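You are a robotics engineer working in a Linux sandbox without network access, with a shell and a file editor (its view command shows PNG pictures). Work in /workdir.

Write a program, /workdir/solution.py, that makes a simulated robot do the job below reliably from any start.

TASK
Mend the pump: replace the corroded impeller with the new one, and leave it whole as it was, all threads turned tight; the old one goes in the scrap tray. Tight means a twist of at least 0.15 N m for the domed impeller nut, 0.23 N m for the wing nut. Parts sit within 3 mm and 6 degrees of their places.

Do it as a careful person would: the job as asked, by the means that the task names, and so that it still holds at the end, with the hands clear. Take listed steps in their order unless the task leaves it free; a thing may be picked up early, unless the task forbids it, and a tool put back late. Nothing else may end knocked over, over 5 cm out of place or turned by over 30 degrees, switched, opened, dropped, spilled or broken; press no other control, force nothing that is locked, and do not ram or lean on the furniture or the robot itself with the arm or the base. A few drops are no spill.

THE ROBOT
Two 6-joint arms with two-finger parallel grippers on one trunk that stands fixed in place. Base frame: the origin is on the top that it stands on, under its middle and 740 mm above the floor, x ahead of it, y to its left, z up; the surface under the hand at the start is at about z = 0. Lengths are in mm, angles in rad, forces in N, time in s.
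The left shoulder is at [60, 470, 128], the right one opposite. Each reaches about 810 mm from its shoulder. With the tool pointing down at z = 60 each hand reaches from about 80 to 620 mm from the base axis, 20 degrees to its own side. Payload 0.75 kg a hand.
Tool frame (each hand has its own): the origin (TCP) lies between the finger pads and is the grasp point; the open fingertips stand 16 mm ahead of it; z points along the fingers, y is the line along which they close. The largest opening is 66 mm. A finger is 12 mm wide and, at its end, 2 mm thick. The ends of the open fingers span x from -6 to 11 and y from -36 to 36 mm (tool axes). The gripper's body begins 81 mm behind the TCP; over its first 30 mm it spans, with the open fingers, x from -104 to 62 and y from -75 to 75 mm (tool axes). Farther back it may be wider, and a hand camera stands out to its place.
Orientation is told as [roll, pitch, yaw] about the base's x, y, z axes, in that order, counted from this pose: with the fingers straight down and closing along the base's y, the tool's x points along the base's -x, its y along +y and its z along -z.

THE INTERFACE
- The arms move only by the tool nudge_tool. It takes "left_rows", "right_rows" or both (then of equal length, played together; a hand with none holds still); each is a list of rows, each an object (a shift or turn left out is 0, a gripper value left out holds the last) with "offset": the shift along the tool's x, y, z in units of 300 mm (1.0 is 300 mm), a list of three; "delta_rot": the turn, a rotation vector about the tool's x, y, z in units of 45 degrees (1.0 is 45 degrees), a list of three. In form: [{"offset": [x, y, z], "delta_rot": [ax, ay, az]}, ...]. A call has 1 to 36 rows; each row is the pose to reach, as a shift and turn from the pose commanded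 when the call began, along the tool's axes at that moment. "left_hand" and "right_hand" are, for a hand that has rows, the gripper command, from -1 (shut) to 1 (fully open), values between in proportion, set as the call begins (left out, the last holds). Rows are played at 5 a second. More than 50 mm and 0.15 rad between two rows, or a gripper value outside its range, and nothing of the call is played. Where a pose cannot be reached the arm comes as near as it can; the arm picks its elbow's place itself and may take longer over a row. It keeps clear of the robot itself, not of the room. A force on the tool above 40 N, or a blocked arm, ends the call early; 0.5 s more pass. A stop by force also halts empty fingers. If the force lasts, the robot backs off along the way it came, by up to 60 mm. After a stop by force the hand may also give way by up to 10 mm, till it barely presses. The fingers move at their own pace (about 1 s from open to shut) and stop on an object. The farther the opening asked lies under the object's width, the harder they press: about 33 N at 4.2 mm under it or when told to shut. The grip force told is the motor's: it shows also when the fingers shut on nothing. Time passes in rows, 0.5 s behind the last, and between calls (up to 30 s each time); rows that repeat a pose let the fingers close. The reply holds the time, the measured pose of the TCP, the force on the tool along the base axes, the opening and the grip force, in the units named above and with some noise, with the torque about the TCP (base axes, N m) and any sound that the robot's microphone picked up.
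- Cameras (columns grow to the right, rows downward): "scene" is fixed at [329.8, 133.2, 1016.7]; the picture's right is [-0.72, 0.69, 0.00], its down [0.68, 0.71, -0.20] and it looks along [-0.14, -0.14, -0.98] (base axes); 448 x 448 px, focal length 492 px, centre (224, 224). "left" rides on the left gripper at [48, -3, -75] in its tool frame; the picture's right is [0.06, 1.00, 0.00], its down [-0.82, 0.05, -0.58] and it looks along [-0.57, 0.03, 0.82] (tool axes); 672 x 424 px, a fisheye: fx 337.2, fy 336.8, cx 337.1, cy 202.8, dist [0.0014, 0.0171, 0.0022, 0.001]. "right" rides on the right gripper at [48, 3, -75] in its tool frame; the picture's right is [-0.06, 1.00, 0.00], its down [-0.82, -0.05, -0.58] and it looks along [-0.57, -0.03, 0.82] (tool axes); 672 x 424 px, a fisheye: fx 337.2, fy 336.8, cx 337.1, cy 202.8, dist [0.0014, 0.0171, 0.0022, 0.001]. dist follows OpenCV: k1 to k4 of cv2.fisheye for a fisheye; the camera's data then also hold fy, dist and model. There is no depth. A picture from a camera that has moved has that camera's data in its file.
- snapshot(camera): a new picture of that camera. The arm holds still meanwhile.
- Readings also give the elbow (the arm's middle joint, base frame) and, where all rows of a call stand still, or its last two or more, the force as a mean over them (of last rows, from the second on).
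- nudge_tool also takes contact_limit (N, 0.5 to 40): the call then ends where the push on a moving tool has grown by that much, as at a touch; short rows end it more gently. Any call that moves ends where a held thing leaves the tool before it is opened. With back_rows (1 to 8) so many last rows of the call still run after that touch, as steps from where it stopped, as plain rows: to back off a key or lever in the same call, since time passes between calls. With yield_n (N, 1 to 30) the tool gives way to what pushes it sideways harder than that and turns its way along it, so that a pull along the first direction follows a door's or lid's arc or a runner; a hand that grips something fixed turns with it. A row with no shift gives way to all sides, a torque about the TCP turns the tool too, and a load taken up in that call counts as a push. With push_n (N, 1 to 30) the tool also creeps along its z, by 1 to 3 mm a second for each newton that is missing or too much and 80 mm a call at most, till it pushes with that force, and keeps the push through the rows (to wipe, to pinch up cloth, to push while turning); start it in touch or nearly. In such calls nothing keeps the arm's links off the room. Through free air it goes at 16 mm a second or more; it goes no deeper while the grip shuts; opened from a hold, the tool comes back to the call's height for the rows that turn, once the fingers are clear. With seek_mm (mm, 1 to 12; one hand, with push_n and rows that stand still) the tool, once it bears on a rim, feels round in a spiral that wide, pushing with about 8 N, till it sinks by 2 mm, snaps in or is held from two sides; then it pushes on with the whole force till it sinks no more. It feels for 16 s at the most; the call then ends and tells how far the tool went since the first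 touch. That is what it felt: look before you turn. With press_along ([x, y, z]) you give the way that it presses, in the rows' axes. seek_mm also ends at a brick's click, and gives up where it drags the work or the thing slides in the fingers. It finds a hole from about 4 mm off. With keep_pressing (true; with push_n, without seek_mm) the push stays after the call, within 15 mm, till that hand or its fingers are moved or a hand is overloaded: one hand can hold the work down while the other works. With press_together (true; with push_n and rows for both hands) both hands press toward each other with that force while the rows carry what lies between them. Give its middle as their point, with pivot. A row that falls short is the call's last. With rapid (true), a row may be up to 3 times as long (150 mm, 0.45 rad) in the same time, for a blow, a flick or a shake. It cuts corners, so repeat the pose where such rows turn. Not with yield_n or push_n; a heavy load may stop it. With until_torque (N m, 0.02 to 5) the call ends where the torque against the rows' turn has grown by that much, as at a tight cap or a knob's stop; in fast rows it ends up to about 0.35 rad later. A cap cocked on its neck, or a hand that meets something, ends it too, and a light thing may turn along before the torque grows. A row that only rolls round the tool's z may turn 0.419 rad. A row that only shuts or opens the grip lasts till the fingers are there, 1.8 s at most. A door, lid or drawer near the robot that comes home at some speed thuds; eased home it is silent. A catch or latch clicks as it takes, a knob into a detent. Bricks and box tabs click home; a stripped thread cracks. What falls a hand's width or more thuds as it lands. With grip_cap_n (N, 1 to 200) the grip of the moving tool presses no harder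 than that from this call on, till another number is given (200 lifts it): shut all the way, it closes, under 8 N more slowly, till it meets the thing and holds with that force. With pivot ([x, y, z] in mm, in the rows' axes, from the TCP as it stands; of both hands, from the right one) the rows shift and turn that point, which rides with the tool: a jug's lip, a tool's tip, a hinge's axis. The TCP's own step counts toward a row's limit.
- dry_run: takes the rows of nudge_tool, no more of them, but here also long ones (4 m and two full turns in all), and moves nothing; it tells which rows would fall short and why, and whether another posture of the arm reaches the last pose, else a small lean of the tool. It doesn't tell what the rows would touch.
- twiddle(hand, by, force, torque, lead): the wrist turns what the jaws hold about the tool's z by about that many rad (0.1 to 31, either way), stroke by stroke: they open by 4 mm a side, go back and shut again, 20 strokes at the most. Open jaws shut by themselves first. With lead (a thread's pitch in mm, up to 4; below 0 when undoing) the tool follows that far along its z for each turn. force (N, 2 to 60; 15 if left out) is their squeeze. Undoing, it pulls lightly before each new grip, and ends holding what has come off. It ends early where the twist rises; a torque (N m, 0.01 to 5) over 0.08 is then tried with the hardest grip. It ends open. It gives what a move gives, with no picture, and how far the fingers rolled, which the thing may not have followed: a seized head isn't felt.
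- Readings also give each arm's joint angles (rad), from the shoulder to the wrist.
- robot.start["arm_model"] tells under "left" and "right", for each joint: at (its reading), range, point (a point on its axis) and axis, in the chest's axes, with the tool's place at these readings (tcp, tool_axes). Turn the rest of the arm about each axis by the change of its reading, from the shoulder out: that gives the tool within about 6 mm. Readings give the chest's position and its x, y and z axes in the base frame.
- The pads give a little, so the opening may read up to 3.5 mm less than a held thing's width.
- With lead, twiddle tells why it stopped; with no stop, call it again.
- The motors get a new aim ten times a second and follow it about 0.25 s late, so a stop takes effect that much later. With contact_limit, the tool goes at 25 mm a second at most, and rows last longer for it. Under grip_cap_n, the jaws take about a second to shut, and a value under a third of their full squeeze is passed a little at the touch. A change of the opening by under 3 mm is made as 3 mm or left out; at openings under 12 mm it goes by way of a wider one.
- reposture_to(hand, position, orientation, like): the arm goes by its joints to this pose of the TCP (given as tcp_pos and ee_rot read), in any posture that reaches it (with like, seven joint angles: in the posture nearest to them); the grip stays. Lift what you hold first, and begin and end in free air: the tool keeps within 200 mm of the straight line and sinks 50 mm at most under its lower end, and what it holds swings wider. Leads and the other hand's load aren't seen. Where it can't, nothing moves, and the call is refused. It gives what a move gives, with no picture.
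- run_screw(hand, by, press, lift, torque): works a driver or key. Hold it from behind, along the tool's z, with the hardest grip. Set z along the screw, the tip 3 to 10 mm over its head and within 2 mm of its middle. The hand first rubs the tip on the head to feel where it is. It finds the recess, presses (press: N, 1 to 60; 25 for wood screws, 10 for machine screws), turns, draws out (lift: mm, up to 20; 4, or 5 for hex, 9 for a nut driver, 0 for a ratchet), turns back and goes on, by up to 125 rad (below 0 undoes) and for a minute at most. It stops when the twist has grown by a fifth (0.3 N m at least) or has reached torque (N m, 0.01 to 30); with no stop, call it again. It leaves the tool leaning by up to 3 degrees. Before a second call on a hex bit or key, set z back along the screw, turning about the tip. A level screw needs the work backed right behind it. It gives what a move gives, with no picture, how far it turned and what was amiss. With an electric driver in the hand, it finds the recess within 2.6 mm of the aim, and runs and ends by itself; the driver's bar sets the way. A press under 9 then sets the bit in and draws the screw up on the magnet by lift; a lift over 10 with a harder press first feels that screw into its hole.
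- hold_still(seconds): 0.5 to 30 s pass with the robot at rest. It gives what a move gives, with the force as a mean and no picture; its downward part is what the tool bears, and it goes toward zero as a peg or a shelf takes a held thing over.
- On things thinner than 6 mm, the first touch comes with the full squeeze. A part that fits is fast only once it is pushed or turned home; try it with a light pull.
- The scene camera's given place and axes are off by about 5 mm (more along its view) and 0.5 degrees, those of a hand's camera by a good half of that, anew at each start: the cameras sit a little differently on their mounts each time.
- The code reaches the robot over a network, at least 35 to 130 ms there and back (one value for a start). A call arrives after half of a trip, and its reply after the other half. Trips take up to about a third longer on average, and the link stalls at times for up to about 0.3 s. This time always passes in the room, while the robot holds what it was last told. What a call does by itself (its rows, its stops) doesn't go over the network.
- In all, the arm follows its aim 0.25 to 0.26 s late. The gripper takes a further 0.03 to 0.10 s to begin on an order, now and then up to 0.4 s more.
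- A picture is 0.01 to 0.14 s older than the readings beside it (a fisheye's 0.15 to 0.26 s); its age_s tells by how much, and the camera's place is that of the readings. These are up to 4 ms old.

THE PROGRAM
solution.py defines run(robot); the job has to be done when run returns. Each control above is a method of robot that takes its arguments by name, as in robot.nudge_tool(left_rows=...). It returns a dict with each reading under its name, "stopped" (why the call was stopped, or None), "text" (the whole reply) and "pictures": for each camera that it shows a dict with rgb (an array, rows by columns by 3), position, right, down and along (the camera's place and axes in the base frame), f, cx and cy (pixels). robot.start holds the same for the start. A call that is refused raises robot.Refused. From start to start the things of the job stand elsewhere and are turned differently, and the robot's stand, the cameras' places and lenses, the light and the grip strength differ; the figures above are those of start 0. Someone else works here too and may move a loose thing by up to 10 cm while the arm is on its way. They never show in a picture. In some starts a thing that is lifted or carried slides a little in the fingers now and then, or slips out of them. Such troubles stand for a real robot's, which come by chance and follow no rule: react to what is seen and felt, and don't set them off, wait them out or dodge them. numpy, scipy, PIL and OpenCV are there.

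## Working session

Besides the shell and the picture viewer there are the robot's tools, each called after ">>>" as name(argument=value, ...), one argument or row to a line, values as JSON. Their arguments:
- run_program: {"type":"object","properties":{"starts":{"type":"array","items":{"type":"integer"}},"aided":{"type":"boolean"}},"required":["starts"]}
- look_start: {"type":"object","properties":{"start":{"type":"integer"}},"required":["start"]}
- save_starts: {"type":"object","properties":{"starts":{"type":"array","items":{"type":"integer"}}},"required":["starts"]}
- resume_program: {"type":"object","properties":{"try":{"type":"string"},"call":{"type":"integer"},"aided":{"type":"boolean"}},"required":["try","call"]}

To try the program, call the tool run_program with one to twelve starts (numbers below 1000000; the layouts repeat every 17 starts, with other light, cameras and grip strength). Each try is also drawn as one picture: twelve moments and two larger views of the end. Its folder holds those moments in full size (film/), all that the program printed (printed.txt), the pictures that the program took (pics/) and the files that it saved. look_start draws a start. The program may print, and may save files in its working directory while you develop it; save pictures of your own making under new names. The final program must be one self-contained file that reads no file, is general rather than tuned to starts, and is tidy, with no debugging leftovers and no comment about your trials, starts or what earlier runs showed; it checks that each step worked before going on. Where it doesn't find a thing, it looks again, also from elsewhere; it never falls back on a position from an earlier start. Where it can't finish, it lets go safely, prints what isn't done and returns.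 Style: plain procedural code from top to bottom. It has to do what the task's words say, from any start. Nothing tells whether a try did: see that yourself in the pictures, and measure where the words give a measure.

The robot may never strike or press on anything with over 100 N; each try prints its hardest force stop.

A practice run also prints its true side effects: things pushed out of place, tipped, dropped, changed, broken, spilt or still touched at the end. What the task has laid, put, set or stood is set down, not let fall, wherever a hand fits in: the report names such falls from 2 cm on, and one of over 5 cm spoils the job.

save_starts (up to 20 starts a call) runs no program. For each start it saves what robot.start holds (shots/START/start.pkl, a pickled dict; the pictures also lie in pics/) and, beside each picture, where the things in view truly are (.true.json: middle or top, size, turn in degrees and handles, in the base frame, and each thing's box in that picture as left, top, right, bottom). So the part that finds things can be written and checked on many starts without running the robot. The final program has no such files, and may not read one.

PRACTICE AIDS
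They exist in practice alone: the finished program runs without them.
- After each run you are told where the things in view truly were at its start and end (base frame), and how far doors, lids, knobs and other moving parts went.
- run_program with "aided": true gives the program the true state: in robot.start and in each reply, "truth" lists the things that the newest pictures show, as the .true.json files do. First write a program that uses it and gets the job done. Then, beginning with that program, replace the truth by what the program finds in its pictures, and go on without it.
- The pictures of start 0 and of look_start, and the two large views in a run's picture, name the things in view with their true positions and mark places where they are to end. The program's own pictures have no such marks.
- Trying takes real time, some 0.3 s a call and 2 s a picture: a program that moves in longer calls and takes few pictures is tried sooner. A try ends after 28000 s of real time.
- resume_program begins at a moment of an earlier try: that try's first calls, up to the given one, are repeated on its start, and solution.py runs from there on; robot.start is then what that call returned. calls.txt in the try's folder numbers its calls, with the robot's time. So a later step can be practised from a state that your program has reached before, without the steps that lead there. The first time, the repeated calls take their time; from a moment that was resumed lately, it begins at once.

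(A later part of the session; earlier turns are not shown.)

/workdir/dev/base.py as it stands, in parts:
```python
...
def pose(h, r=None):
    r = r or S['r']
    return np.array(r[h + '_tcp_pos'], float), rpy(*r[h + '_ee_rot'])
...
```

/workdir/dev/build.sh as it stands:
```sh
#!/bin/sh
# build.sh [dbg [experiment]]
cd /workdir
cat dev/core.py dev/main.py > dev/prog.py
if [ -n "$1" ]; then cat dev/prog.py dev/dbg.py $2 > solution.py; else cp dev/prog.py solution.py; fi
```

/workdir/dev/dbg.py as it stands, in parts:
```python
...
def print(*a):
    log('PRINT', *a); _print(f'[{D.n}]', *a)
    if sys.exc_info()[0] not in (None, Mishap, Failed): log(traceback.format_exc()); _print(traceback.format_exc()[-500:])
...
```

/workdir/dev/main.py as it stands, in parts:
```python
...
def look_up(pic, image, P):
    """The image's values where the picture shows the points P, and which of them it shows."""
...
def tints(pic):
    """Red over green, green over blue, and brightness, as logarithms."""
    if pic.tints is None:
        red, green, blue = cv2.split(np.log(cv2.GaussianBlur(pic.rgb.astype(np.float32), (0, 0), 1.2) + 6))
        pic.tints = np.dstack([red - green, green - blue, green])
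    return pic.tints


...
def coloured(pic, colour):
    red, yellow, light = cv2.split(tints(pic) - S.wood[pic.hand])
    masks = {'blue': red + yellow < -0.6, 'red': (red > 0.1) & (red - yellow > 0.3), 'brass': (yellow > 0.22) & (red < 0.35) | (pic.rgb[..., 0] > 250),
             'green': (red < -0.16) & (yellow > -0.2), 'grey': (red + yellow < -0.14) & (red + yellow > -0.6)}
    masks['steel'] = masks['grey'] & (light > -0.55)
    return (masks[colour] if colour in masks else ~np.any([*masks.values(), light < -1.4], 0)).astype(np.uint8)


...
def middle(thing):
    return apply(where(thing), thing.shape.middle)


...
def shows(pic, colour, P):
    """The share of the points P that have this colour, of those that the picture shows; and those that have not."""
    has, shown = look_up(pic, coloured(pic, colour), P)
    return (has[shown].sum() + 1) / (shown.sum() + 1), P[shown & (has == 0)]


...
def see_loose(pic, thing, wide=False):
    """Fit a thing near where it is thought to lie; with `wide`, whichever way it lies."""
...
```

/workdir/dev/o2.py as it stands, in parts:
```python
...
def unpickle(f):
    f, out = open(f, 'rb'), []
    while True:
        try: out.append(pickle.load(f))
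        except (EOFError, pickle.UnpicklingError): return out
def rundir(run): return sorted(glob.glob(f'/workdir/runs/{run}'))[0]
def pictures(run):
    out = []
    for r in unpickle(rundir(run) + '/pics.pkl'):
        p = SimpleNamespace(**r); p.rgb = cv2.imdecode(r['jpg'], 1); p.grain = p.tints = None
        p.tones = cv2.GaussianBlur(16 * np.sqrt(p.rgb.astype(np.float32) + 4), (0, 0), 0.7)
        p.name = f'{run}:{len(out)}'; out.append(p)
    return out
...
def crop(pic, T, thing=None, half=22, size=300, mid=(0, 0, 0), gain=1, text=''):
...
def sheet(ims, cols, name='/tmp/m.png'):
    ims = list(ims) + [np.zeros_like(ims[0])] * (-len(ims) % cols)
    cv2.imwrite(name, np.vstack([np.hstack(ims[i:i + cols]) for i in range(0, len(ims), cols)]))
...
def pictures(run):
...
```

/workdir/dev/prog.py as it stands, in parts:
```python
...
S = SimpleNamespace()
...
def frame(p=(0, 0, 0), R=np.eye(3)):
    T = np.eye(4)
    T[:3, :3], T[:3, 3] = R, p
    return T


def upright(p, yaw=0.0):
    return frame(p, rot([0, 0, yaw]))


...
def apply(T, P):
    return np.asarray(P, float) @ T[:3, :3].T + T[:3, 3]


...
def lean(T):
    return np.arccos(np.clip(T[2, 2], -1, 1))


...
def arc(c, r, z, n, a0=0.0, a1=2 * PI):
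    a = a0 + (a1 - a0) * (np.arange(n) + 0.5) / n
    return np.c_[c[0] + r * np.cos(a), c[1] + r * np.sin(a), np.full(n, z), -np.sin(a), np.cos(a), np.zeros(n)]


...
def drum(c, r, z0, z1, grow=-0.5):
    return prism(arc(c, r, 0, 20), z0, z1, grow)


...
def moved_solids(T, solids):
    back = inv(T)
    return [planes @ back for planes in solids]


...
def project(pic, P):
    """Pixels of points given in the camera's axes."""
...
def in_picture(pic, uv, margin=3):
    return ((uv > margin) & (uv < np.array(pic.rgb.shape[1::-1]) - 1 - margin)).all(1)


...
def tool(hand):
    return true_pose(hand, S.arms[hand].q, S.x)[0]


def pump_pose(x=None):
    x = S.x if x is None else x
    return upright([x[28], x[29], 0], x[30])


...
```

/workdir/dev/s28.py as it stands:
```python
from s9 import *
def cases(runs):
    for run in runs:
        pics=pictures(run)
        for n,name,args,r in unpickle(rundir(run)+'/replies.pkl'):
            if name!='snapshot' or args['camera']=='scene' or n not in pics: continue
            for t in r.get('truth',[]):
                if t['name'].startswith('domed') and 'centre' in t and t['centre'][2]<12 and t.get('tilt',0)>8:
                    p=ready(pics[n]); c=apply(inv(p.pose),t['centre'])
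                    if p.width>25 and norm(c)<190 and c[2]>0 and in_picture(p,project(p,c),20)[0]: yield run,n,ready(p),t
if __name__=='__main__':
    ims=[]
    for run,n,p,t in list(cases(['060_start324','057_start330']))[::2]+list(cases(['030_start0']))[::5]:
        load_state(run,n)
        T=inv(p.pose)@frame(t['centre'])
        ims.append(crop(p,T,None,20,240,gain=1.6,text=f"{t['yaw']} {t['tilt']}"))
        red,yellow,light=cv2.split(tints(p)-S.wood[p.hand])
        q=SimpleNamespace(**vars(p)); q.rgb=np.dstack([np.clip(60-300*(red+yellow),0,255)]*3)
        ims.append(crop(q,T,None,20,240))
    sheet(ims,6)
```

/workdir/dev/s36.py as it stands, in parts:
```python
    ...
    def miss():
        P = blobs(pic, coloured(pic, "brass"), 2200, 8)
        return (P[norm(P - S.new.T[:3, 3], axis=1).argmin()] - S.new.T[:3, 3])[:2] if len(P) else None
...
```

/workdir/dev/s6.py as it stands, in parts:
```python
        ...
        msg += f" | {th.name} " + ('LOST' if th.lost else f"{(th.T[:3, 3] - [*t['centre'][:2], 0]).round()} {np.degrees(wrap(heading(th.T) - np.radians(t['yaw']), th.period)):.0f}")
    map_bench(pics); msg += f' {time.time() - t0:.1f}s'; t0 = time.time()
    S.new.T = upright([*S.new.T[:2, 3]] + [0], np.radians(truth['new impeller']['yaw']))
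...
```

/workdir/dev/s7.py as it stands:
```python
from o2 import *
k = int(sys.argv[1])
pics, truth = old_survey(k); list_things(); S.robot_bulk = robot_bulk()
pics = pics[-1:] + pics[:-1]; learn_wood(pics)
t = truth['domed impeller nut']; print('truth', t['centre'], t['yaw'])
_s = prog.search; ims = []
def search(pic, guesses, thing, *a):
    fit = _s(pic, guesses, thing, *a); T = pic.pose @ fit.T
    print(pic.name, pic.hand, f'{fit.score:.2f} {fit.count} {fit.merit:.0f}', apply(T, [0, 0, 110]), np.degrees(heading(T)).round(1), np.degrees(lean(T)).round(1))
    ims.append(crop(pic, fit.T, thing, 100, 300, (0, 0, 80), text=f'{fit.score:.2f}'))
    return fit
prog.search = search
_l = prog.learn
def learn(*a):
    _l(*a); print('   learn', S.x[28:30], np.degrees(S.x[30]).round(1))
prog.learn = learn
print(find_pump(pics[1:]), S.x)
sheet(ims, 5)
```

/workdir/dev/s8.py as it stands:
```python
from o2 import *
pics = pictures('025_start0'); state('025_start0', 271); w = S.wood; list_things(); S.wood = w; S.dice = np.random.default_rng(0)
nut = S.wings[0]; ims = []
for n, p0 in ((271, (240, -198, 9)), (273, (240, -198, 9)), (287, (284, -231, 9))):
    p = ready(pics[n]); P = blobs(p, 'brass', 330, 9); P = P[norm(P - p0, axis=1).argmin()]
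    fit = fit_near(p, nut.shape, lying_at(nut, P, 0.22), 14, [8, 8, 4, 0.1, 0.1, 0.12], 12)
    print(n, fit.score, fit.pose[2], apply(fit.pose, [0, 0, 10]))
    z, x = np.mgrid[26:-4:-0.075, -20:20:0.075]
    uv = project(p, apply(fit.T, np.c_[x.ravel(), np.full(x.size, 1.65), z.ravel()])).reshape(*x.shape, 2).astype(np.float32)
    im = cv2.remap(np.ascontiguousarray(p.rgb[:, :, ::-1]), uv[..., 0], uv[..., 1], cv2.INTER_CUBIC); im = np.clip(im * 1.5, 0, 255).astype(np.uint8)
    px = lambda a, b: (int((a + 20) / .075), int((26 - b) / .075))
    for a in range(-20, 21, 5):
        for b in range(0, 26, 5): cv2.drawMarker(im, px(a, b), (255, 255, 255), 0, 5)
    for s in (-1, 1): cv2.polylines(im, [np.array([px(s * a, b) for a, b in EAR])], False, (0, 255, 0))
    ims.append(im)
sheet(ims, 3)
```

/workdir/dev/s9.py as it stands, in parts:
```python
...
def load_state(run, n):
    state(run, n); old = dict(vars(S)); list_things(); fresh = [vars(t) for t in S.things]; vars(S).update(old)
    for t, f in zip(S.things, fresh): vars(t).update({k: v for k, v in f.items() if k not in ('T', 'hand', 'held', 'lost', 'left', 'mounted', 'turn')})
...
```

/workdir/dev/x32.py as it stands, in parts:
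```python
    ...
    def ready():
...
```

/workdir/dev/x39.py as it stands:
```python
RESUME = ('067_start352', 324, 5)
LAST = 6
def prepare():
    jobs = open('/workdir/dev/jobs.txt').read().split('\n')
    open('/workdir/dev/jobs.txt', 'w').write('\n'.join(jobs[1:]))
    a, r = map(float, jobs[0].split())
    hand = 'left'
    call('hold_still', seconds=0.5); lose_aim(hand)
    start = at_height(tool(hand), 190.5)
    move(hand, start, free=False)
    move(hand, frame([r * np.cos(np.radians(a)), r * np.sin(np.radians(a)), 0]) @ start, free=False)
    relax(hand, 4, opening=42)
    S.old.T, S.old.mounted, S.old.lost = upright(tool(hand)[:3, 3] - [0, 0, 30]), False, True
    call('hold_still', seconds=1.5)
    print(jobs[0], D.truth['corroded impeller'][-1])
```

View /tmp/m.png

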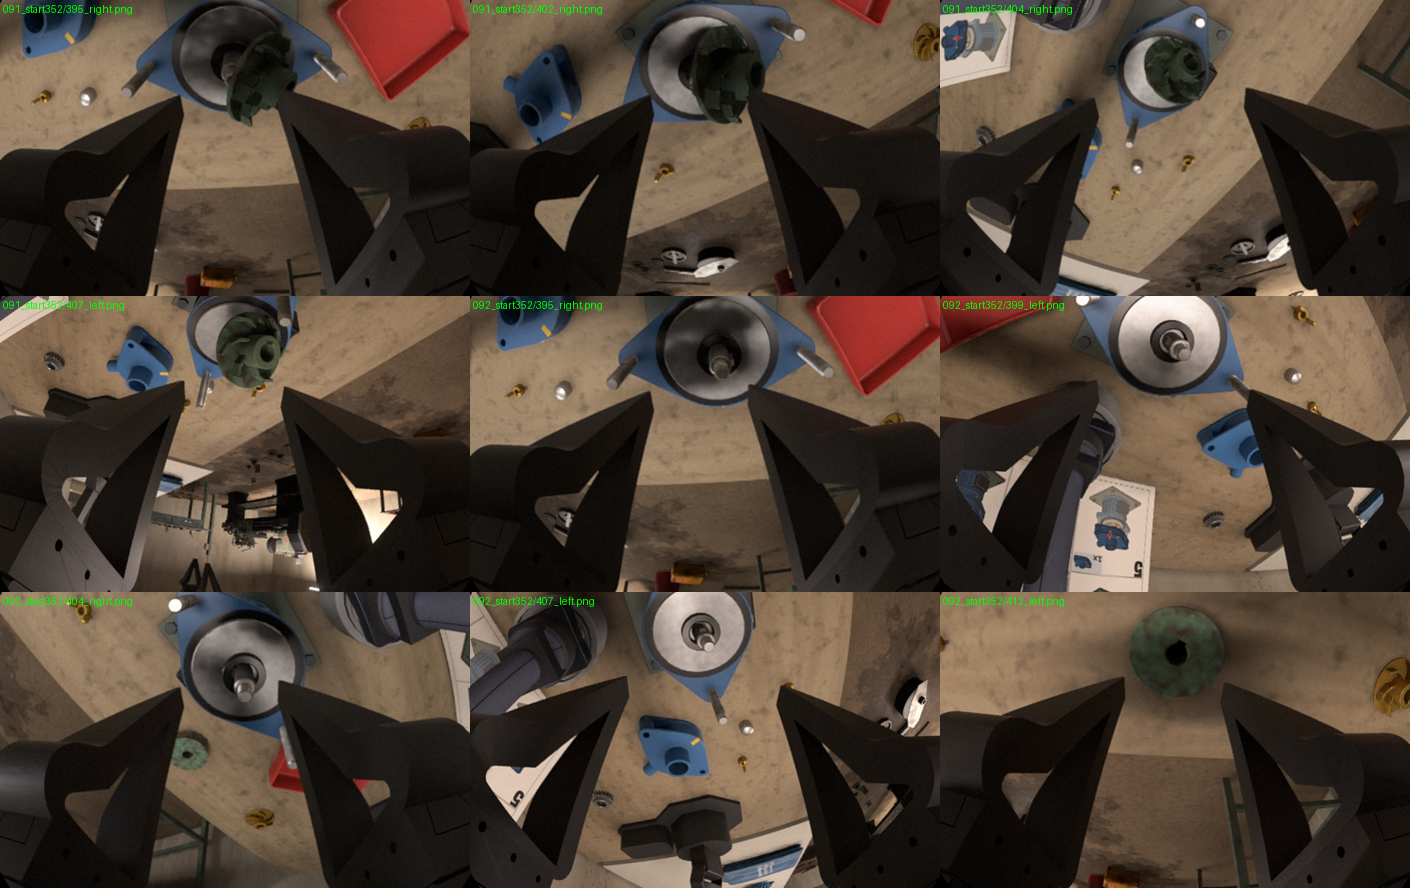

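```bash
cd /workdir/dev; grep -n "def load_state" -A14 s9.py s8.py s7.py 2>/dev/null | head -40; cat > s40.py <<'EOF'
from s28 import *
runs = sorted(glob.glob('/workdir/runs/067_*') + glob.glob('/workdir/runs/061_*') + glob.glob('/workdir/runs/057_*'))
out = []
for rd in runs:
    run = rd.split('/')[-1]
    try:
        pics = pictures(run); states = unpickle(rd + '/states.pkl')
    except Exception as e:
        print(run, e); continue
    st = {s[1]: s for s in states}
    if 7 not in st: continue
    vars(S).update(st[6][2])
    row = {}
    for name, lo, hi, P in (('old', st[4][0], st[5][0] + 6, np.vstack([arc(O, r, 112, 30)[:, :3] for r in (16, 20, 24)])),
                            ('disc', st[6][0] - 14, st[7][0], np.vstack([arc(O, r, 97.6, 30)[:, :3] for r in (20, 25, 30)]))):
        vals = []
        for n, p in pics.items():
            if lo <= n <= hi and p.hand:
                p = ready(p)
                if norm(p.pose[:3, 3] - apply(pump_pose(), [0, 0, 100])) > 200: continue
                if name == 'disc' and p.width < 25 and n > st[6][0]: 
                    p.blocks = p.blocks + moved_solids(inv(p.pose) @ frame(p.tool[:3, 3] - [0, 0, 35]), [drum(O, 32, 0, 25)])
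                v, shown = look_up(p, tints(p) - S.wood[p.hand], apply(pump_pose(), P))
                g, _ = look_up(p, coloured(p, 'green'), apply(pump_pose(), P))
                if shown.sum() > 30: vals.append(np.c_[v[shown], g[shown]])
        if vals:
            row[name] = np.vstack(vals)
    out.append((run, row))
    print(run, *[f"{k} n{len(v)} red {np.percentile(v[:,0],[10,50,90])} yel {np.percentile(v[:,1],[10,50,90])} li {np.percentile(v[:,2],[10,50,90])} g {v[:,3].mean():.2f} |" for k, v in row.items()])
pickle.dump(out, open('/tmp/col.pkl', 'wb'))
EOF
./build.sh dbg dev/x39.py; timeout 500 python s40.py
```

```text
s9.py:2:def load_state(run, n):
s9.py-3-    state(run, n); old = dict(vars(S)); list_things(); fresh = [vars(t) for t in S.things]; vars(S).update(old)
s9.py-4-    for t, f in zip(S.things, fresh): vars(t).update({k: v for k, v in f.items() if k not in ('T', 'hand', 'held', 'lost', 'left', 'mounted', 'turn')})
s9.py-5-if __name__ == '__main__':
s9.py-6-    pics = pictures('026_start0'); load_state('026_start0', 291); ims = []
s9.py-7-    S.old.lost = True; t0 = time.time()
s9.py-8-    print(find(S.old, [ready(pics[288])]), middle(S.old), time.time() - t0)
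s9.py-9-    ims.append(crop(pics[288], inv(pics[288].pose) @ S.old.T, IMPELLER, 40, 400, (0, 0, 10), 2))
s9.py-10-    for _ in range(3):
s9.py-11-        t0 = time.time(); T = S.old.T; fit = fit_loose(ready(pics[291]), S.old, lying_at(S.old, middle(S.old), 0.18), 40, 4, True)
s9.py-12-        print(fit.score, fit.count, apply(fit.pose, [0, 0, 10]), np.degrees(lean(fit.pose)), time.time() - t0)
s9.py-13-        ims.append(crop(pics[291], fit.T, IMPELLER, 40, 400, (0, 0, 10), 2))
s9.py-14-    sheet(ims, 4); S.old.T = settled(fit.pose, S.old); S.old.lost = False
s9.py-15-    t0 = time.time(); w = plan(S.old, [T for rest in S.old.rests for T in turned_any_way([*S.tray.T[:2, 3], 4], rest)], HANDS)
s9.py-16-    print(w and (w[0], S.old.T @ w[1].T), time.time() - t0)
057_start324 old n432 red [-0.34 -0.26 -0.08] yel [-0.1   0.01  0.12] li [-1.74 -0.97 -0.42] g 0.72 | disc n234 red [-0.26 -0.09  0.15] yel [-0.18  0.    0.65] li [-1.65 -0.97 -0.34] g 0.20 |
057_start325 old n430 red [-0.3  -0.22 -0.07] yel [-0.1   0.02  0.15] li [-1.82 -0.96 -0.4 ] g 0.68 | disc n163 red [-0.24 -0.03  0.21] yel [-0.16  0.13  0.74] li [-1.79 -1.16  0.11] g 0.22 |
057_start326 old n436 red [-0.32 -0.24 -0.08] yel [-0.11  0.    0.1 ] li [-1.67 -1.02 -0.42] g 0.70 | disc n249 red [-0.25 -0.09  0.14] yel [-0.2  -0.07  0.57] li [-1.72 -0.86  0.02] g 0.20 |
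057_start327 old n440 red [-0.32 -0.23 -0.05] yel [-0.09  0.02  0.14] li [-1.81 -1.09 -0.37] g 0.68 | disc n241 red [-0.26 -0.07  0.12] yel [-0.19 -0.02  0.59] li [-1.76 -1.03  0.04] g 0.17 |
057_start328 old n429 red [-0.34 -0.25 -0.08] yel [-0.1   0.01  0.13] li [-1.62 -0.9  -0.31] g 0.72 | disc n238 red [-0.26 -0.09  0.14] yel [-0.19 -0.04  0.68] li [-1.39 -0.8   0.  ] g 0.21 |
057_start329 old n433 red [-0.33 -0.24 -0.07] yel [-0.11  0.02  0.13] li [-1.62 -0.95 -0.3 ] g 0.69 | disc n171 red [-0.28 -0.09  0.14] yel [-0.18  0.14  0.68] li [-1.81 -0.8   0.23] g 0.29 |
057_start330 old n433 red [-0.33 -0.23 -0.07] yel [-0.15  0.02  0.14] li [-1.52 -0.83 -0.16] g 0.67 | disc n143 red [-0.29 -0.06  0.15] yel [-0.1   0.03  0.67] li [-1.1  -0.23  0.21] g 0.33 |
057_start332 old n433 red [-0.3  -0.22 -0.06] yel [-0.09  0.02  0.12] li [-1.77 -0.99 -0.41] g 0.66 | disc n173 red [-0.24 -0.07  0.16] yel [-0.16  0.13  0.62] li [-1.97 -1.17  0.21] g 0.28 |
057_start333 old n429 red [-0.33 -0.24 -0.07] yel [-0.11  0.    0.13] li [-1.79 -1.12 -0.37] g 0.72 | disc n171 red [-0.25 -0.07  0.2 ] yel [-0.18  0.13  0.77] li [-1.88 -1.23 -0.27] g 0.26 |
057_start334 old n437 red [-0.31 -0.24 -0.08] yel [-0.12  0.01  0.11] li [-1.46 -0.69 -0.19] g 0.71 | disc n159 red [-0.12 -0.07  0.21] yel [-0.2  -0.11  0.91] li [-0.98 -0.64 -0.23] g 0.00 |
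057_start335 old n436 red [-0.33 -0.25 -0.09] yel [-0.12  0.02  0.14] li [-1.52 -0.79 -0.18] g 0.73 | disc n162 red [-0.27 -0.07  0.13] yel [-0.13  0.1   0.6 ] li [-1.2  -0.53  0.23] g 0.24 |
061_start336 old n432 red [-0.33 -0.24 -0.06] yel [-0.09  0.03  0.15] li [-1.87 -1.12 -0.37] g 0.69 | disc n172 red [-0.25 -0.05  0.2 ] yel [-0.14  0.17  0.79] li [-1.9  -1.15 -0.05] g 0.27 |
061_start337 old n434 red [-0.3  -0.22 -0.05] yel [-0.06  0.03  0.15] li [-2.23 -1.53 -0.49] g 0.67 | disc n192 red [-0.25 -0.08  0.26] yel [-0.2   0.02  0.67] li [-1.98 -0.75  0.24] g 0.21 |
061_start338 old n428 red [-0.33 -0.25 -0.07] yel [-0.11  0.03  0.12] li [-1.57 -0.95 -0.31] g 0.70 | disc n207 red [-0.27 -0.09  0.12] yel [-0.17  0.02  0.57] li [-1.68 -0.93  0.01] g 0.22 |
061_start339 old n436 red [-0.32 -0.24 -0.07] yel [-0.14  0.01  0.05] li [-1.48 -0.82 -0.35] g 0.67 | disc n172 red [-0.26 -0.05  0.19] yel [-0.16  0.04  0.65] li [-2.18 -1.11 -0.06] g 0.26 |
061_start340 old n431 red [-0.32 -0.24 -0.08] yel [-0.12  0.01  0.14] li [-1.54 -0.71 -0.2 ] g 0.71 | disc n168 red [-0.26 -0.06  0.15] yel [-0.14  0.18  0.68] li [-1.51 -0.73  0.16] g 0.27 |
061_start341 old n431 red [-0.33 -0.25 -0.08] yel [-0.1   0.01  0.13] li [-1.68 -1.   -0.36] g 0.72 | disc n172 red [-0.28 -0.08  0.18] yel [-0.15  0.1   0.73] li [-1.66 -0.94 -0.36] g 0.29 |
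061_start342 old n436 red [-0.33 -0.24 -0.07] yel [-0.11  0.03  0.11] li [-1.72 -0.96 -0.36] g 0.70 | disc n164 red [-0.26 -0.04  0.25] yel [-0.14  0.09  0.74] li [-1.64 -1.03  0.09] g 0.23 |
061_start343 old n426 red [-0.33 -0.25 -0.06] yel [-0.09  0.02  0.12] li [-1.77 -1.16 -0.42] g 0.68 | disc n174 red [-0.27 -0.06  0.2 ] yel [-0.17  0.1   0.62] li [-2.09 -1.36  0.16] g 0.27 |
061_start344 old n435 red [-0.34 -0.25 -0.08] yel [-0.12  0.01  0.11] li [-1.65 -0.93 -0.31] g 0.71 | disc n168 red [-0.26 -0.08  0.13] yel [-0.17  0.07  0.62] li [-1.81 -0.77  0.09] g 0.27 |
061_start345 old n434 red [-0.34 -0.25 -0.07] yel [-0.12  0.02  0.12] li [-1.59 -0.89 -0.29] g 0.71 | disc n170 red [-0.27 -0.08  0.16] yel [-0.18  0.03  0.7 ] li [-1.48 -0.75 -0.02] g 0.27 |
061_start346 old n427 red [-0.33 -0.25 -0.07] yel [-0.11  0.01  0.11] li [-1.67 -0.98 -0.42] g 0.70 | disc n173 red [-0.29 -0.09  0.13] yel [-0.18  0.11  0.64] li [-1.91 -0.73  0.21] g 0.27 |
061_start347 old n434 red [-0.34 -0.25 -0.09] yel [-0.12  0.    0.07] li [-1.52 -0.67 -0.  ] g 0.71 | disc n236 red [-0.27 -0.13  0.11] yel [-0.24 -0.05  0.52] li [-1.07 -0.06  0.49] g 0.17 |
067_start348 old n437 red [-0.33 -0.25 -0.08] yel [-0.11  0.01  0.1 ] li [-1.68 -1.01 -0.35] g 0.69 | disc n90 red [-0.09  0.12  0.23] yel [-0.13  0.56  0.84] li [-1.39 -0.57  0.36] g 0.00 |
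067_start349 old n439 red [-0.31 -0.24 -0.08] yel [-0.11  0.02  0.11] li [-1.28 -0.65 -0.17] g 0.71 | disc n90 red [-0.1   0.1   0.17] yel [-0.17  0.5   0.63] li [-0.85 -0.03  0.17] g 0.00 |
067_start350 old n431 red [-0.34 -0.24 -0.06] yel [-0.1   0.01  0.13] li [-1.98 -1.17 -0.36] g 0.68 | disc n90 red [-0.1   0.11  0.2 ] yel [-0.18  0.55  0.78] li [-1.21 -0.52 -0.06] g 0.00 |
067_start352 old n437 red [-0.32 -0.24 -0.08] yel [-0.11  0.01  0.11] li [-1.49 -0.71 -0.18] g 0.73 | disc n90 red [-0.09  0.1   0.13] yel [-0.13  0.52  0.6 ] li [-0.92 -0.3   0.24] g 0.00 |
067_start353 old n433 red [-0.34 -0.25 -0.08] yel [-0.11  0.01  0.1 ] li [-1.65 -1.   -0.33] g 0.71 | disc n90 red [-0.08  0.11  0.2 ] yel [-0.12  0.54  0.89] li [-1.38 -0.8   0.03] g 0.00 |
067_start354 old n433 red [-0.34 -0.25 -0.07] yel [-0.08  0.02  0.15] li [-1.74 -1.01 -0.46] g 0.74 | disc n90 red [-0.05  0.1   0.22] yel [-0.09  0.53  0.88] li [-1.35 -0.38  0.24] g 0.00 |
067_start355 old n433 red [-0.34 -0.25 -0.07] yel [-0.11  0.02  0.12] li [-1.58 -0.89 -0.3 ] g 0.71 | disc n90 red [-0.11  0.1   0.26] yel [-0.17  0.5   0.86] li [-1.28 -0.52  0.39] g 0.00 |
067_start356 old n436 red [-0.32 -0.25 -0.09] yel [-0.13  0.01  0.08] li [-1.41 -0.69 -0.18] g 0.72 | disc n87 red [-0.06  0.1   0.24] yel [-0.1   0.5   0.91] li [-1.39 -0.47  0.18] g 0.00 |
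067_start357 old n433 red [-0.32 -0.24 -0.08] yel [-0.12  0.02  0.13] li [-1.56 -0.71 -0.2 ] g 0.71 | disc n90 red [-0.11  0.11  0.14] yel [-0.18  0.55  0.66] li [-0.7  -0.22  0.27] g 0.00 |
067_start358 old n431 red [-0.34 -0.25 -0.07] yel [-0.1   0.02  0.14] li [-1.48 -0.75 -0.17] g 0.74 | disc n155 red [-0.11 -0.06  0.17] yel [-0.18 -0.09  0.73] li [-1.05 -0.57 -0.22] g 0.00 |
067_start359 old n433 red [-0.33 -0.25 -0.08] yel [-0.11  0.01  0.13] li [-1.59 -0.81 -0.29] g 0.72 | disc n90 red [-0.08  0.1   0.24] yel [-0.15  0.53  0.82] li [-1.29 -0.43  0.21] g 0.00 |
```

```bash
cd /workdir/dev; cat > s41.py <<'EOF'
from s28 import *
runs = sorted(glob.glob('/workdir/runs/067_*') + glob.glob('/workdir/runs/061_*') + glob.glob('/workdir/runs/057_*')+ glob.glob('/workdir/runs/06[2-9]_*')+ glob.glob('/workdir/runs/09*'))
names = {'IMPELLER': ('corroded impeller', 'new impeller'), 'WING_NUT': ('wing nut',), 'DOMED_NUT': ('domed',), 'CASING': ('casing',)}
col = {'corroded impeller': 'green', 'new impeller': 'brass', 'wing nut': 'brass', 'domed': 'steel', 'casing': 'blue'}
res = {}
for rd in sorted(set(runs)):
    run = rd.split('/')[-1]
    try:
        pics = pictures(run); states = unpickle(rd + '/states.pkl'); vars(S).update(states[-1][2])
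    except Exception as e:
        continue
    truth = {n: r.get('truth', []) for n, name, a, r in unpickle(rd + '/replies.pkl') if name == 'snapshot'}
    best = {}
    for n, name, T, edges, score in unpickle(rd + '/fits.pkl'):
        if name not in names or n not in pics or score < 0.33 or not pics[n].hand or pics[n].width < 34: continue
        sh = getattr(prog, name); c = apply(pics[n].pose @ T, sh.middle if name != 'CASING' else [0,0,28])
        for t in truth.get(n, []):
            for key in names[name]:
                if key in t['name'] and 'centre' in t and norm(c - t['centre']) < 7 and len(edges) > 50:
                    if score > best.get((n, key), (0,))[0]: best[(n, key)] = (score, T, sh, t)
    for (n, key), (score, T, sh, t) in best.items():
        p = ready(pics[n]); P = p.pose @ T; centre = apply(P, sh.middle); spokes = apply(P, sh.edges[::3, :3]) - centre
        res.setdefault(key, []).append((shows(p, col[key], centre + 0.7 * spokes)[0], run, n, score, t['centre'][2], t.get('tilt')))
        p.tints = p.rgb = p.tones = None
for key, rows in res.items():
    rows.sort(key=lambda r: r[0]); print(key, len(rows), np.percentile([r[0] for r in rows], [0, 1, 5, 10, 50, 90]))
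    for r in rows[:8]: print('    ', r)
EOF
timeout 560 python s41.py
```

```text
new impeller 146 [0.09 0.61 0.69 0.75 0.9  1.  ]
     (np.float64(0.09285714285714286), '057_start332', 23, np.float64(0.6318402316428141), 10.0, 0)
     (np.float64(0.6), '067_start354', 16, np.float64(0.8105231329975648), 10.0, 0)
     (np.float64(0.6214285714285714), '067_start348', 318, np.float64(0.6803070801692834), 10.0, 0)
     (np.float64(0.6428571428571429), '067_start349', 324, np.float64(0.6228751238746106), 10.0, 0)
     (np.float64(0.6571428571428571), '061_start345', 334, np.float64(0.5575469221159949), 117.0, 0)
     (np.float64(0.6714285714285714), '067_start348', 320, np.float64(0.6383540608910173), 10.0, 0)
     (np.float64(0.6857142857142857), '057_start330', 344, np.float64(0.5317829411626313), 117.0, 0)
     (np.float64(0.6857142857142857), '061_start337', 105, np.float64(0.6659288172207236), 10.0, 0)
wing nut 546 [0.05 0.32 0.68 0.76 0.91 1.  ]
     (np.float64(0.05263157894736842), '067_start350', 11, np.float64(0.7398664142541658), 138.0, 0)
     (np.float64(0.08333333333333333), '064_start341', 809, np.float64(0.37931864790643793), 11.0, 0)
     (np.float64(0.23636363636363636), '057_start332', 20, np.float64(0.7077771065991311), 138.0, 0)
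     (np.float64(0.25287356321839083), '061_start337', 18, np.float64(0.7559495799968635), 138.0, 0)
     (np.float64(0.2988505747126437), '067_start350', 9, np.float64(0.680009743565952), 138.0, 0)
     (np.float64(0.3218390804597701), '061_start338', 9, np.float64(0.7235197472693267), 138.0, 0)
     (np.float64(0.323943661971831), '067_start355', 11, np.float64(0.6900205875706471), 138.0, 0)
     (np.float64(0.345679012345679), '057_start332', 16, np.float64(0.7621491330399637), 138.0, 0)
domed 270 [0.07 0.11 0.3  0.39 0.68 0.95]
     (np.float64(0.07017543859649122), '061_start337', 340, np.float64(0.6628540479856743), 10.0, 0)
     (np.float64(0.08771929824561403), '061_start337', 286, np.float64(0.6156907329657251), 10.0, 0)
     (np.float64(0.10526315789473684), '061_start337', 342, np.float64(0.6202713190070834), 10.0, 0)
     (np.float64(0.10526315789473684), '061_start337', 453, np.float64(0.6088666269750153), 136.0, 0)
     (np.float64(0.14035087719298245), '057_start332', 430, np.float64(0.6892058511704551), 136.0, 0)
     (np.float64(0.19298245614035087), '061_start339', 417, np.float64(0.7264291960094202), 136.0, 0)
     (np.float64(0.24561403508771928), '065_start341', 548, np.float64(0.4734080909543558), 10.0, 0)
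     (np.float64(0.2631578947368421), '057_start327', 426, np.float64(0.7117818717852564), 136.0, 0)
corroded impeller 97 [0.01 0.27 0.64 0.68 0.84 0.96]
     (np.float64(0.007142857142857143), '065_start341', 395, np.float64(0.37194793644313767), 14.0, 0)
     (np.float64(0.2785714285714286), '065_start341', 403, np.float64(0.4812329344694898), 14.0, 0)
     (np.float64(0.3434343434343434), '065_start341', 659, np.float64(0.33002151276966246), 14.0, 0)
     (np.float64(0.608), '065_start341', 544, np.float64(0.5283917975556084), 14.0, 0)
     (np.float64(0.6214285714285714), '064_start341', 887, np.float64(0.5790548291001256), 14.0, 0)
     (np.float64(0.648), '065_start341', 724, np.float64(0.5604208274524203), 14.0, 0)
     (np.float64(0.6614173228346457), '065_start341', 702, np.float64(0.5178173756769378), 14.0, 0)
     (np.float64(0.6714285714285714), '057_start330', 309, np.float64(0.590912289973569), 14.0, 0)
casing 79 [0.52 0.55 0.57 0.62 0.78 0.87]
     (np.float64(0.5205479452054794), '061_start336', 181, np.float64(0.6178238559796324), 88.0, 1)
     (np.float64(0.5555555555555556), '061_start347', 198, np.float64(0.6592697817070822), 86.0, 0)
     (np.float64(0.5616438356164384), '061_start336', 183, np.float64(0.6370523217366068), 39.0, 0)
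     (np.float64(0.5675675675675675), '067_start353', 195, np.float64(0.6216551701674397), 86.0, 0)
     (np.float64(0.5753424657534246), '057_start330', 191, np.float64(0.6513131833378109), 86.0, 1)
     (np.float64(0.581081081081081), '061_start346', 422, np.float64(0.6380700367441334), 185.0, 1)
     (np.float64(0.6081081081081081), '067_start353', 197, np.float64(0.6205457901298441), 42.0, 1)
     (np.float64(0.6164383561643836), '057_start330', 193, np.float64(0.6626865510353309), 43.0, 0)
```

```bash
cd /workdir/dev; cat > s42.py <<'EOF'
from s28 import *
def impeller_cases(runs, key='corroded', min_tilt=8):
    for run in runs:
        try: pics = pictures(run)
        except Exception: continue
        for n, name, args, r in unpickle(rundir(run) + '/replies.pkl'):
            if name != 'snapshot' or args['camera'] == 'scene' or n not in pics: continue
            for t in r.get('truth', []):
                if t['name'].startswith(key) and 'centre' in t and min_tilt < t.get('tilt', 0) < 172:
                    p = pics[n]; c = apply(inv(p.pose), t['centre'])
                    if p.width > 38 and norm(c) < 230 and c[2] > 0 and in_picture(ready(p), project(p, c), 10)[0]: yield run, n, p, t
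if __name__ == '__main__':
    runs = sorted(r.split('/')[-1] for r in glob.glob('/workdir/runs/0[2-9]*') if r.split('/')[-1][:3] > '025')
    for key in ('corroded', 'new imp'):
        for run, n, p, t in impeller_cases(runs, key): print(key, run, n, t['centre'], t['yaw'], t['tilt'])
EOF
timeout 560 python s42.py
```

```text
corroded 026_start0 291 [81.0, 10.0, 18.0] 129.0 17
corroded 028_start0 295 [81.0, 10.0, 18.0] 129.0 17
corroded 028_start0 298 [81.0, 10.0, 18.0] 129.0 17
corroded 028_start0 300 [81.0, 10.0, 18.0] 129.0 17
corroded 046_start254 268 [52.0, -23.0, 92.0] 154.0 162
corroded 046_start254 272 [52.0, -23.0, 92.0] 154.0 162
corroded 054_start254 280 [45.0, -34.0, 92.0] 149.0 161
corroded 054_start254 282 [45.0, -34.0, 92.0] 149.0 161
corroded 054_start254 290 [40.0, -41.0, 92.0] 131.0 146
corroded 054_start254 292 [40.0, -41.0, 92.0] 131.0 146
corroded 054_start254 300 [40.0, -43.0, 89.0] 129.0 139
corroded 054_start254 303 [40.0, -43.0, 89.0] 129.0 139
corroded 054_start254 315 [39.0, -43.0, 89.0] 129.0 139
corroded 054_start254 318 [39.0, -43.0, 89.0] 129.0 138
corroded 054_start254 323 [39.0, -44.0, 89.0] 127.0 136
corroded 054_start254 325 [39.0, -44.0, 89.0] 126.0 135
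corroded 054_start254 327 [39.0, -44.0, 89.0] 126.0 135
corroded 054_start254 329 [39.0, -44.0, 88.0] 126.0 135
corroded 054_start254 332 [39.0, -44.0, 88.0] 125.0 135
corroded 055_start254 280 [41.0, -41.0, 91.0] 127.0 153
corroded 055_start254 282 [41.0, -41.0, 91.0] 127.0 153
corroded 055_start254 284 [41.0, -41.0, 91.0] 127.0 153
corroded 055_start254 286 [41.0, -41.0, 91.0] 127.0 153
corroded 055_start254 291 [41.0, -41.0, 91.0] 127.0 153
corroded 057_start334 312 [180.0, 171.0, 127.0] -97.0 171
corroded 091_start352 334 [147.0, 2.0, 127.0] 109.0 54
corroded 091_start352 341 [147.0, 2.0, 127.0] 109.0 54
corroded 091_start352 343 [147.0, 2.0, 127.0] 109.0 54
corroded 091_start352 346 [147.0, 2.0, 127.0] 109.0 54
corroded 091_start352 348 [147.0, 2.0, 127.0] 109.0 54
corroded 091_start352 350 [147.0, 2.0, 127.0] 109.0 54
new imp 047_start221 307 [181.0, -150.0, 13.0] -45.0 159
new imp 047_start221 310 [181.0, -150.0, 13.0] -45.0 159
new imp 047_start221 312 [181.0, -150.0, 13.0] -45.0 159
new imp 047_start221 317 [181.0, -150.0, 14.0] -45.0 159
new imp 047_start221 339 [291.0, -142.0, 90.0] -175.0 73
new imp 047_start221 341 [292.0, -141.0, 42.0] -175.0 74
new imp 047_start221 371 [267.0, -246.0, 14.0] -24.0 150
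new imp 047_start221 373 [267.0, -246.0, 14.0] -24.0 150
new imp 047_start221 375 [267.0, -246.0, 14.0] -24.0 150
new imp 047_start221 378 [267.0, -246.0, 14.0] -24.0 150
new imp 047_start221 381 [291.0, -141.0, 89.0] -151.0 73
new imp 047_start221 383 [292.0, -141.0, 44.0] -153.0 74
new imp 047_start221 386 [293.0, -141.0, 89.0] -155.0 75
new imp 047_start221 388 [293.0, -141.0, 44.0] -156.0 75
new imp 047_start221 432 [292.0, -143.0, 90.0] 164.0 73
new imp 047_start221 434 [295.0, -137.0, 52.0] -173.0 74
new imp 047_start221 439 [292.0, -146.0, 73.0] 169.0 77
new imp 047_start221 441 [292.0, -142.0, 40.0] 168.0 76
new imp 047_start221 467 [154.0, -85.0, 128.0] 72.0 58
new imp 047_start221 469 [154.0, -85.0, 128.0] 72.0 58
new imp 047_start221 471 [154.0, -85.0, 128.0] 72.0 58
new imp 047_start221 475 [154.0, -85.0, 128.0] 72.0 58
new imp 047_start221 477 [154.0, -85.0, 128.0] 72.0 58
new imp 047_start221 503 [292.0, -141.0, 90.0] -108.0 73
new imp 047_start221 505 [292.0, -141.0, 43.0] -105.0 74
```

```bash
cd /workdir/dev; cat > s43.py <<'EOF'
from s42 import *
CASES = [('corroded', '026_start0', [291]), ('corroded', '028_start0', [295, 298]), ('corroded', '046_start254', [268, 272]), ('corroded', '054_start254', [280, 290, 300, 315, 323]),
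         ('corroded', '091_start352', [334, 341, 343, 346, 348, 350]), ('new imp', '047_start221', [307, 310, 371, 373, 467, 469, 471, 475])]
def evaluate(seeds=(0,), show=True):
    rows = []; ims = []
    for key, run, ns in CASES:
        for _, n, p, t in impeller_cases([run], key):
            if n not in ns: continue
            for seed in seeds:
                load_state(run, n); S.dice = np.random.default_rng(n + 1000 * seed)
                d = S.old if key == 'corroded' else S.new
                S.old.mounted = False
                if S.old.T is None: S.old.T = frame([900, 0, 0])
                d.hand = None; d.mounted = False; d.lost = True
                d.T = upright(np.array(t['centre']) + S.dice.normal(0, 5, 3) - [0, 0, 10]); t0 = time.time()
                ok = see_loose(p, d, wide=True)
                el = np.degrees(lean(d.T)); miss = middle(d) - t['centre']
                good = ok and abs(el - t['tilt']) < 8 and norm(miss) < 7
                rows.append((good, ok))
                txt = f"{'ok' if good else 'BAD' if ok else 'none'} el {el:.0f}/{t['tilt']}"
                if show: print(run, n, txt, miss.round(1), f'{time.time() - t0:.1f}s')
                if seed == seeds[0]:
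                    ims.append(crop(p, inv(p.pose) @ d.T, d.shape, 45, 230, mid=(0, 0, 10), gain=1.8)); cv2.putText(ims[-1], txt, (2, 224), 0, .4, (0, 255, 255) if good else (0, 0, 255))
    print('good', sum(r[0] for r in rows), 'seen', sum(r[1] for r in rows), 'of', len(rows))
    sheet(ims, 6)
if __name__ == '__main__': evaluate()
EOF
timeout 560 python s43.py
```

```text
026_start0 291 ok el 17/17 [-4.2 -0.6  1.2] 5.0s
028_start0 295 ok el 17/17 [-3.8 -0.6  2.4] 4.7s
028_start0 298 ok el 17/17 [-2.9  0.6  1.1] 3.9s
046_start254 268 ok el 162/162 [4.  1.  2.6] 4.7s
046_start254 272 BAD el 153/162 [1.8 0.2 1.9] 4.1s
054_start254 280 ok el 164/161 [0.6 0.4 2.1] 4.1s
054_start254 290 BAD el 161/146 [-0.  -0.9  0.1] 3.7s
054_start254 300 ok el 140/139 [2.5 0.5 2. ] 3.9s
054_start254 315 ok el 139/139 [ 1.8 -0.2  1.6] 3.5s
054_start254 323 ok el 139/136 [2.3 1.3 0.3] 5.1s
091_start352 334 none el 0/54 [ 2.8  1.6 -5. ] 5.1s
091_start352 341 none el 0/54 [ 7.8 -5.9 -5.5] 5.5s
091_start352 343 BAD el 173/54 [-15.4 -10.8   1.8] 4.1s
091_start352 346 none el 0/54 [  6.4 -10.3  -5.1] 3.9s
091_start352 348 BAD el 180/54 [-16.9   6.   -6.8] 4.5s
091_start352 350 BAD el 127/54 [ -9.3 -11.4  -7.6] 4.5s
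047_start221 307 ok el 158/159 [-3.3  1.1  0.6] 3.9s
047_start221 310 ok el 159/159 [-3.4  2.9  1.4] 4.0s
047_start221 371 ok el 149/150 [-2.6  1.8  1. ] 4.4s
047_start221 373 ok el 146/150 [-4.3  3.3  1.5] 4.6s
047_start221 467 BAD el 180/58 [-22.7  28.6   2. ] 4.3s
047_start221 469 none el 0/58 [0.5 5.  5.4] 4.8s
047_start221 471 ok el 58/58 [-3.3  1.1  0.2] 4.4s
047_start221 475 ok el 57/58 [-2.3 -0.8  0.3] 4.9s
good 14 seen 20 of 24
```

View /tmp/m.png

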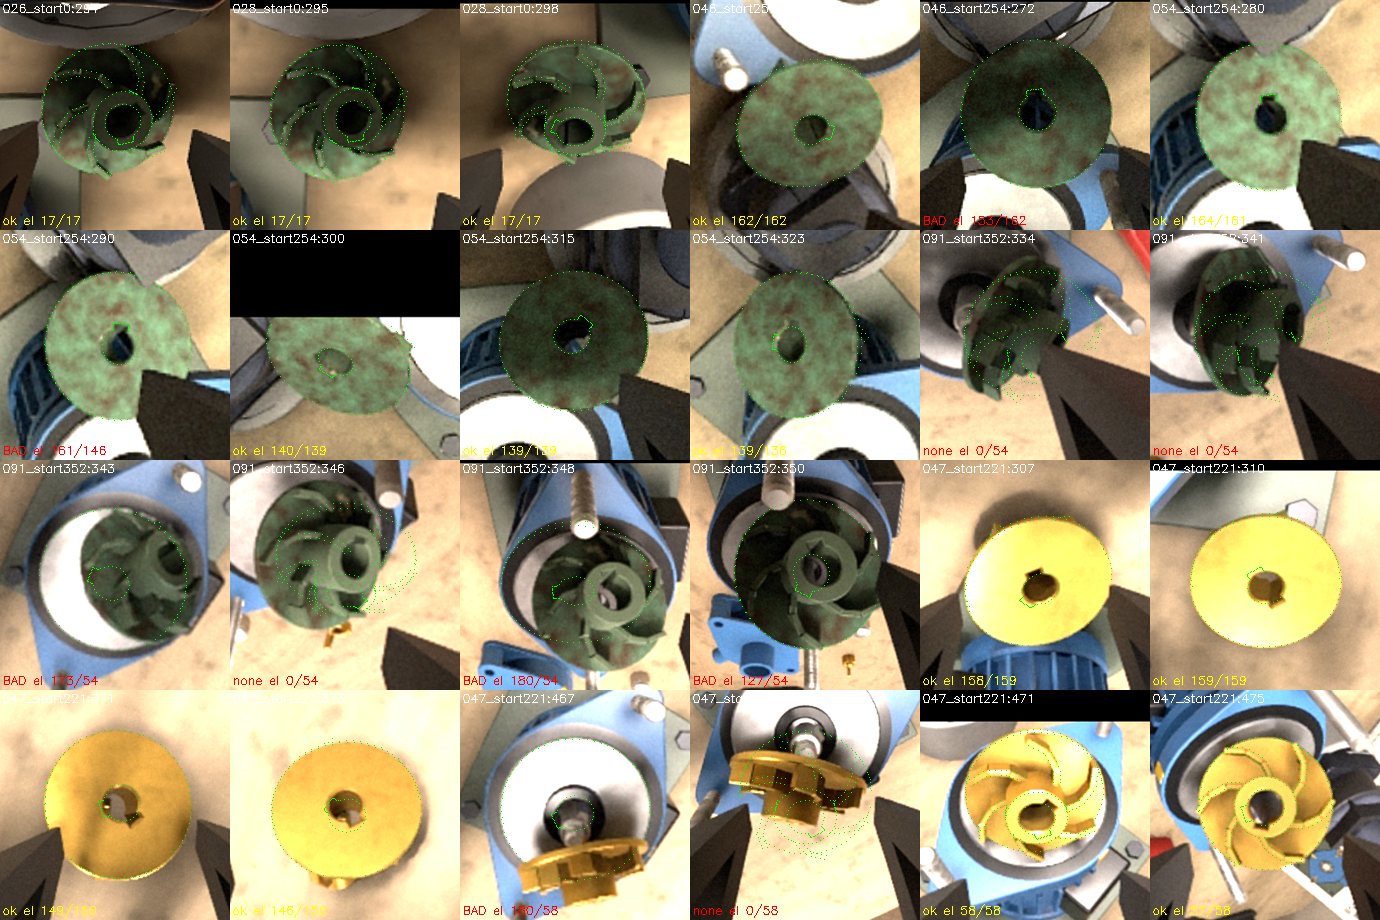

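```bash
cd /workdir/runs; grep -c "does not get where" */log.txt | grep -v ":0" ; echo; grep -h "  !!" 0[4-6]*/log.txt | sed -E 's/^ *[0-9]+ +[0-9.]+ +//' | cut -c1-150 | sed -E 's/[0-9.]+/N/g' | sort | uniq -c | sort -rn | head
```

```text
091_start352/log.txt:11
092_start352/log.txt:1
093_start352/log.txt:1

     12 !! stopped in row N (left hand): the held thing left the tool; the commanded pose is now the measured one ['stopped in row N (left hand): the held thi
      8 !! stopped in row N (right hand): the held thing left the tool; the commanded pose is now the measured one ['stopped in row N (right hand): the held t
      7 !! stopped in row N (left hand): the held thing left the tool; the commanded pose is now the measured one ['heard: thud', 'stopped in row N (left ha
      5 !! stopped in row N (right hand): the held thing left the tool; the commanded pose is now the measured one ['heard: thud', 'stopped in row N (right 
      5 !! None ['heard: thud']
      4 !! stopped in row N (right hand): the force on the tool passed its limit at N N (the readings are from after the stop); the commanded pose is now the
      3 !! stopped in row N (right hand): the held thing left the tool; the commanded pose is now the measured one ['heard: thud', 'stopped in row N (right ha
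      3 !! stopped in row N (left hand): the held thing left the tool; the commanded pose is now the measured one ['stopped in row N (left hand): the held t
      3 !! stopped in row N (left hand): the held thing left the tool; the commanded pose is now the measured one ['heard: thud', 'stopped in row N (left hand
      1 !! stopped in row N (right hand): the held thing left the tool; the commanded pose is now the measured one ['stopped in row N (right hand): the held
```

```bash
cd /workdir/dev; cat > s44.py <<'EOF'
from s28 import *
np.set_printoptions(precision=0, suppress=True)
for run in ('067_start352', '091_start352', '092_start352'):
    for n, step, st in unpickle(rundir(run) + '/states.pkl'):
        a = st['arms']['left']
        print(run, n, step, 'lead', a.lead[:, 0] * 1e3, 'aim-q', (a.aim - a.q) * 1e3, 'doubt', np.sqrt(a.doubt[:, 0, 0]) * 1e3)
EOF
python s44.py
```

```text
067_start352 0 0 lead [0. 0. 0. 0. 0. 0.] aim-q [0. 0. 0. 0. 0. 0.] doubt [10. 10. 10. 10. 10. 10.]
067_start352 26 1 lead [ 17.   5.  -8. -15.   1.  12.] aim-q [ 13.   9. -12. -13.   2.   7.] doubt [1. 1. 1. 1. 1. 1.]
067_start352 128 2 lead [ 15.   4.  -8. -14.   1.  11.] aim-q [ 19.   7.  -9. -15.   1.  15.] doubt [1. 1. 1. 1. 1. 1.]
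067_start352 215 3 lead [ 16.   2.  -6. -15.   2.  11.] aim-q [ 13.  -3.  -0. -14.   5.   5.] doubt [1. 1. 1. 1. 1. 1.]
067_start352 239 4 lead [ 16.   2.  -6. -14.   2.  10.] aim-q [ 20.   1. -12. -14.   2.  13.] doubt [1. 1. 1. 1. 1. 1.]
067_start352 324 5 lead [ 16.   2.  -6. -14.   1.  11.] aim-q [ 14.   7.   2. -15.  -2.  14.] doubt [1. 1. 1. 1. 1. 1.]
067_start352 354 6 lead [ 15.   5. -12. -15.   3.  11.] aim-q [ 11.  11. -17. -17.   5.  15.] doubt [1. 1. 1. 1. 1. 1.]
067_start352 389 7 lead [  9.   3. -17. -16.   6.   4.] aim-q [  5.  11. -22. -18.   7.   1.] doubt [1. 1. 1. 1. 1. 1.]
067_start352 497 8 lead [ 10.   2. -16. -16.   6.   4.] aim-q [ 14.  10. -21. -17.   9.   7.] doubt [1. 1. 1. 1. 1. 1.]
067_start352 534 9 lead [ 10.   2. -13. -16.   6.   5.] aim-q [  7.  -4.  -5. -14.   3.   4.] doubt [1. 1. 1. 1. 1. 1.]
067_start352 632 10 lead [ 11.   2. -13. -16.   6.   5.] aim-q [ 16.   7.  -6. -15.   2.   8.] doubt [1. 1. 1. 1. 1. 1.]
067_start352 723 99 lead [ 12.   2. -13. -16.   6.   7.] aim-q [ 13.  -3. -16. -15.   5.   9.] doubt [1. 1. 1. 1. 1. 1.]
091_start352 329 5 lead [ 16.   2.  -6. -14.   1.  11.] aim-q [ 17.   5.   1. -14.  -3.  11.] doubt [10. 10. 10. 10. 10. 10.]
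091_start352 388 99 lead [-22. -82.  44.  12.  15. -32.] aim-q [-22. -82.  44.  12.  15. -32.] doubt [10. 10. 10. 10. 10. 10.]
092_start352 329 5 lead [ 16.   2.  -6. -14.   1.  11.] aim-q [ 17.   5.  -1. -18.  -2.   8.] doubt [10. 10. 10. 10. 10. 10.]
092_start352 379 99 lead [ 45. -83.  40. -11. -15.  25.] aim-q [ 40. -76.  35. -11. -10.  28.] doubt [1. 1. 1. 1. 1. 1.]
```

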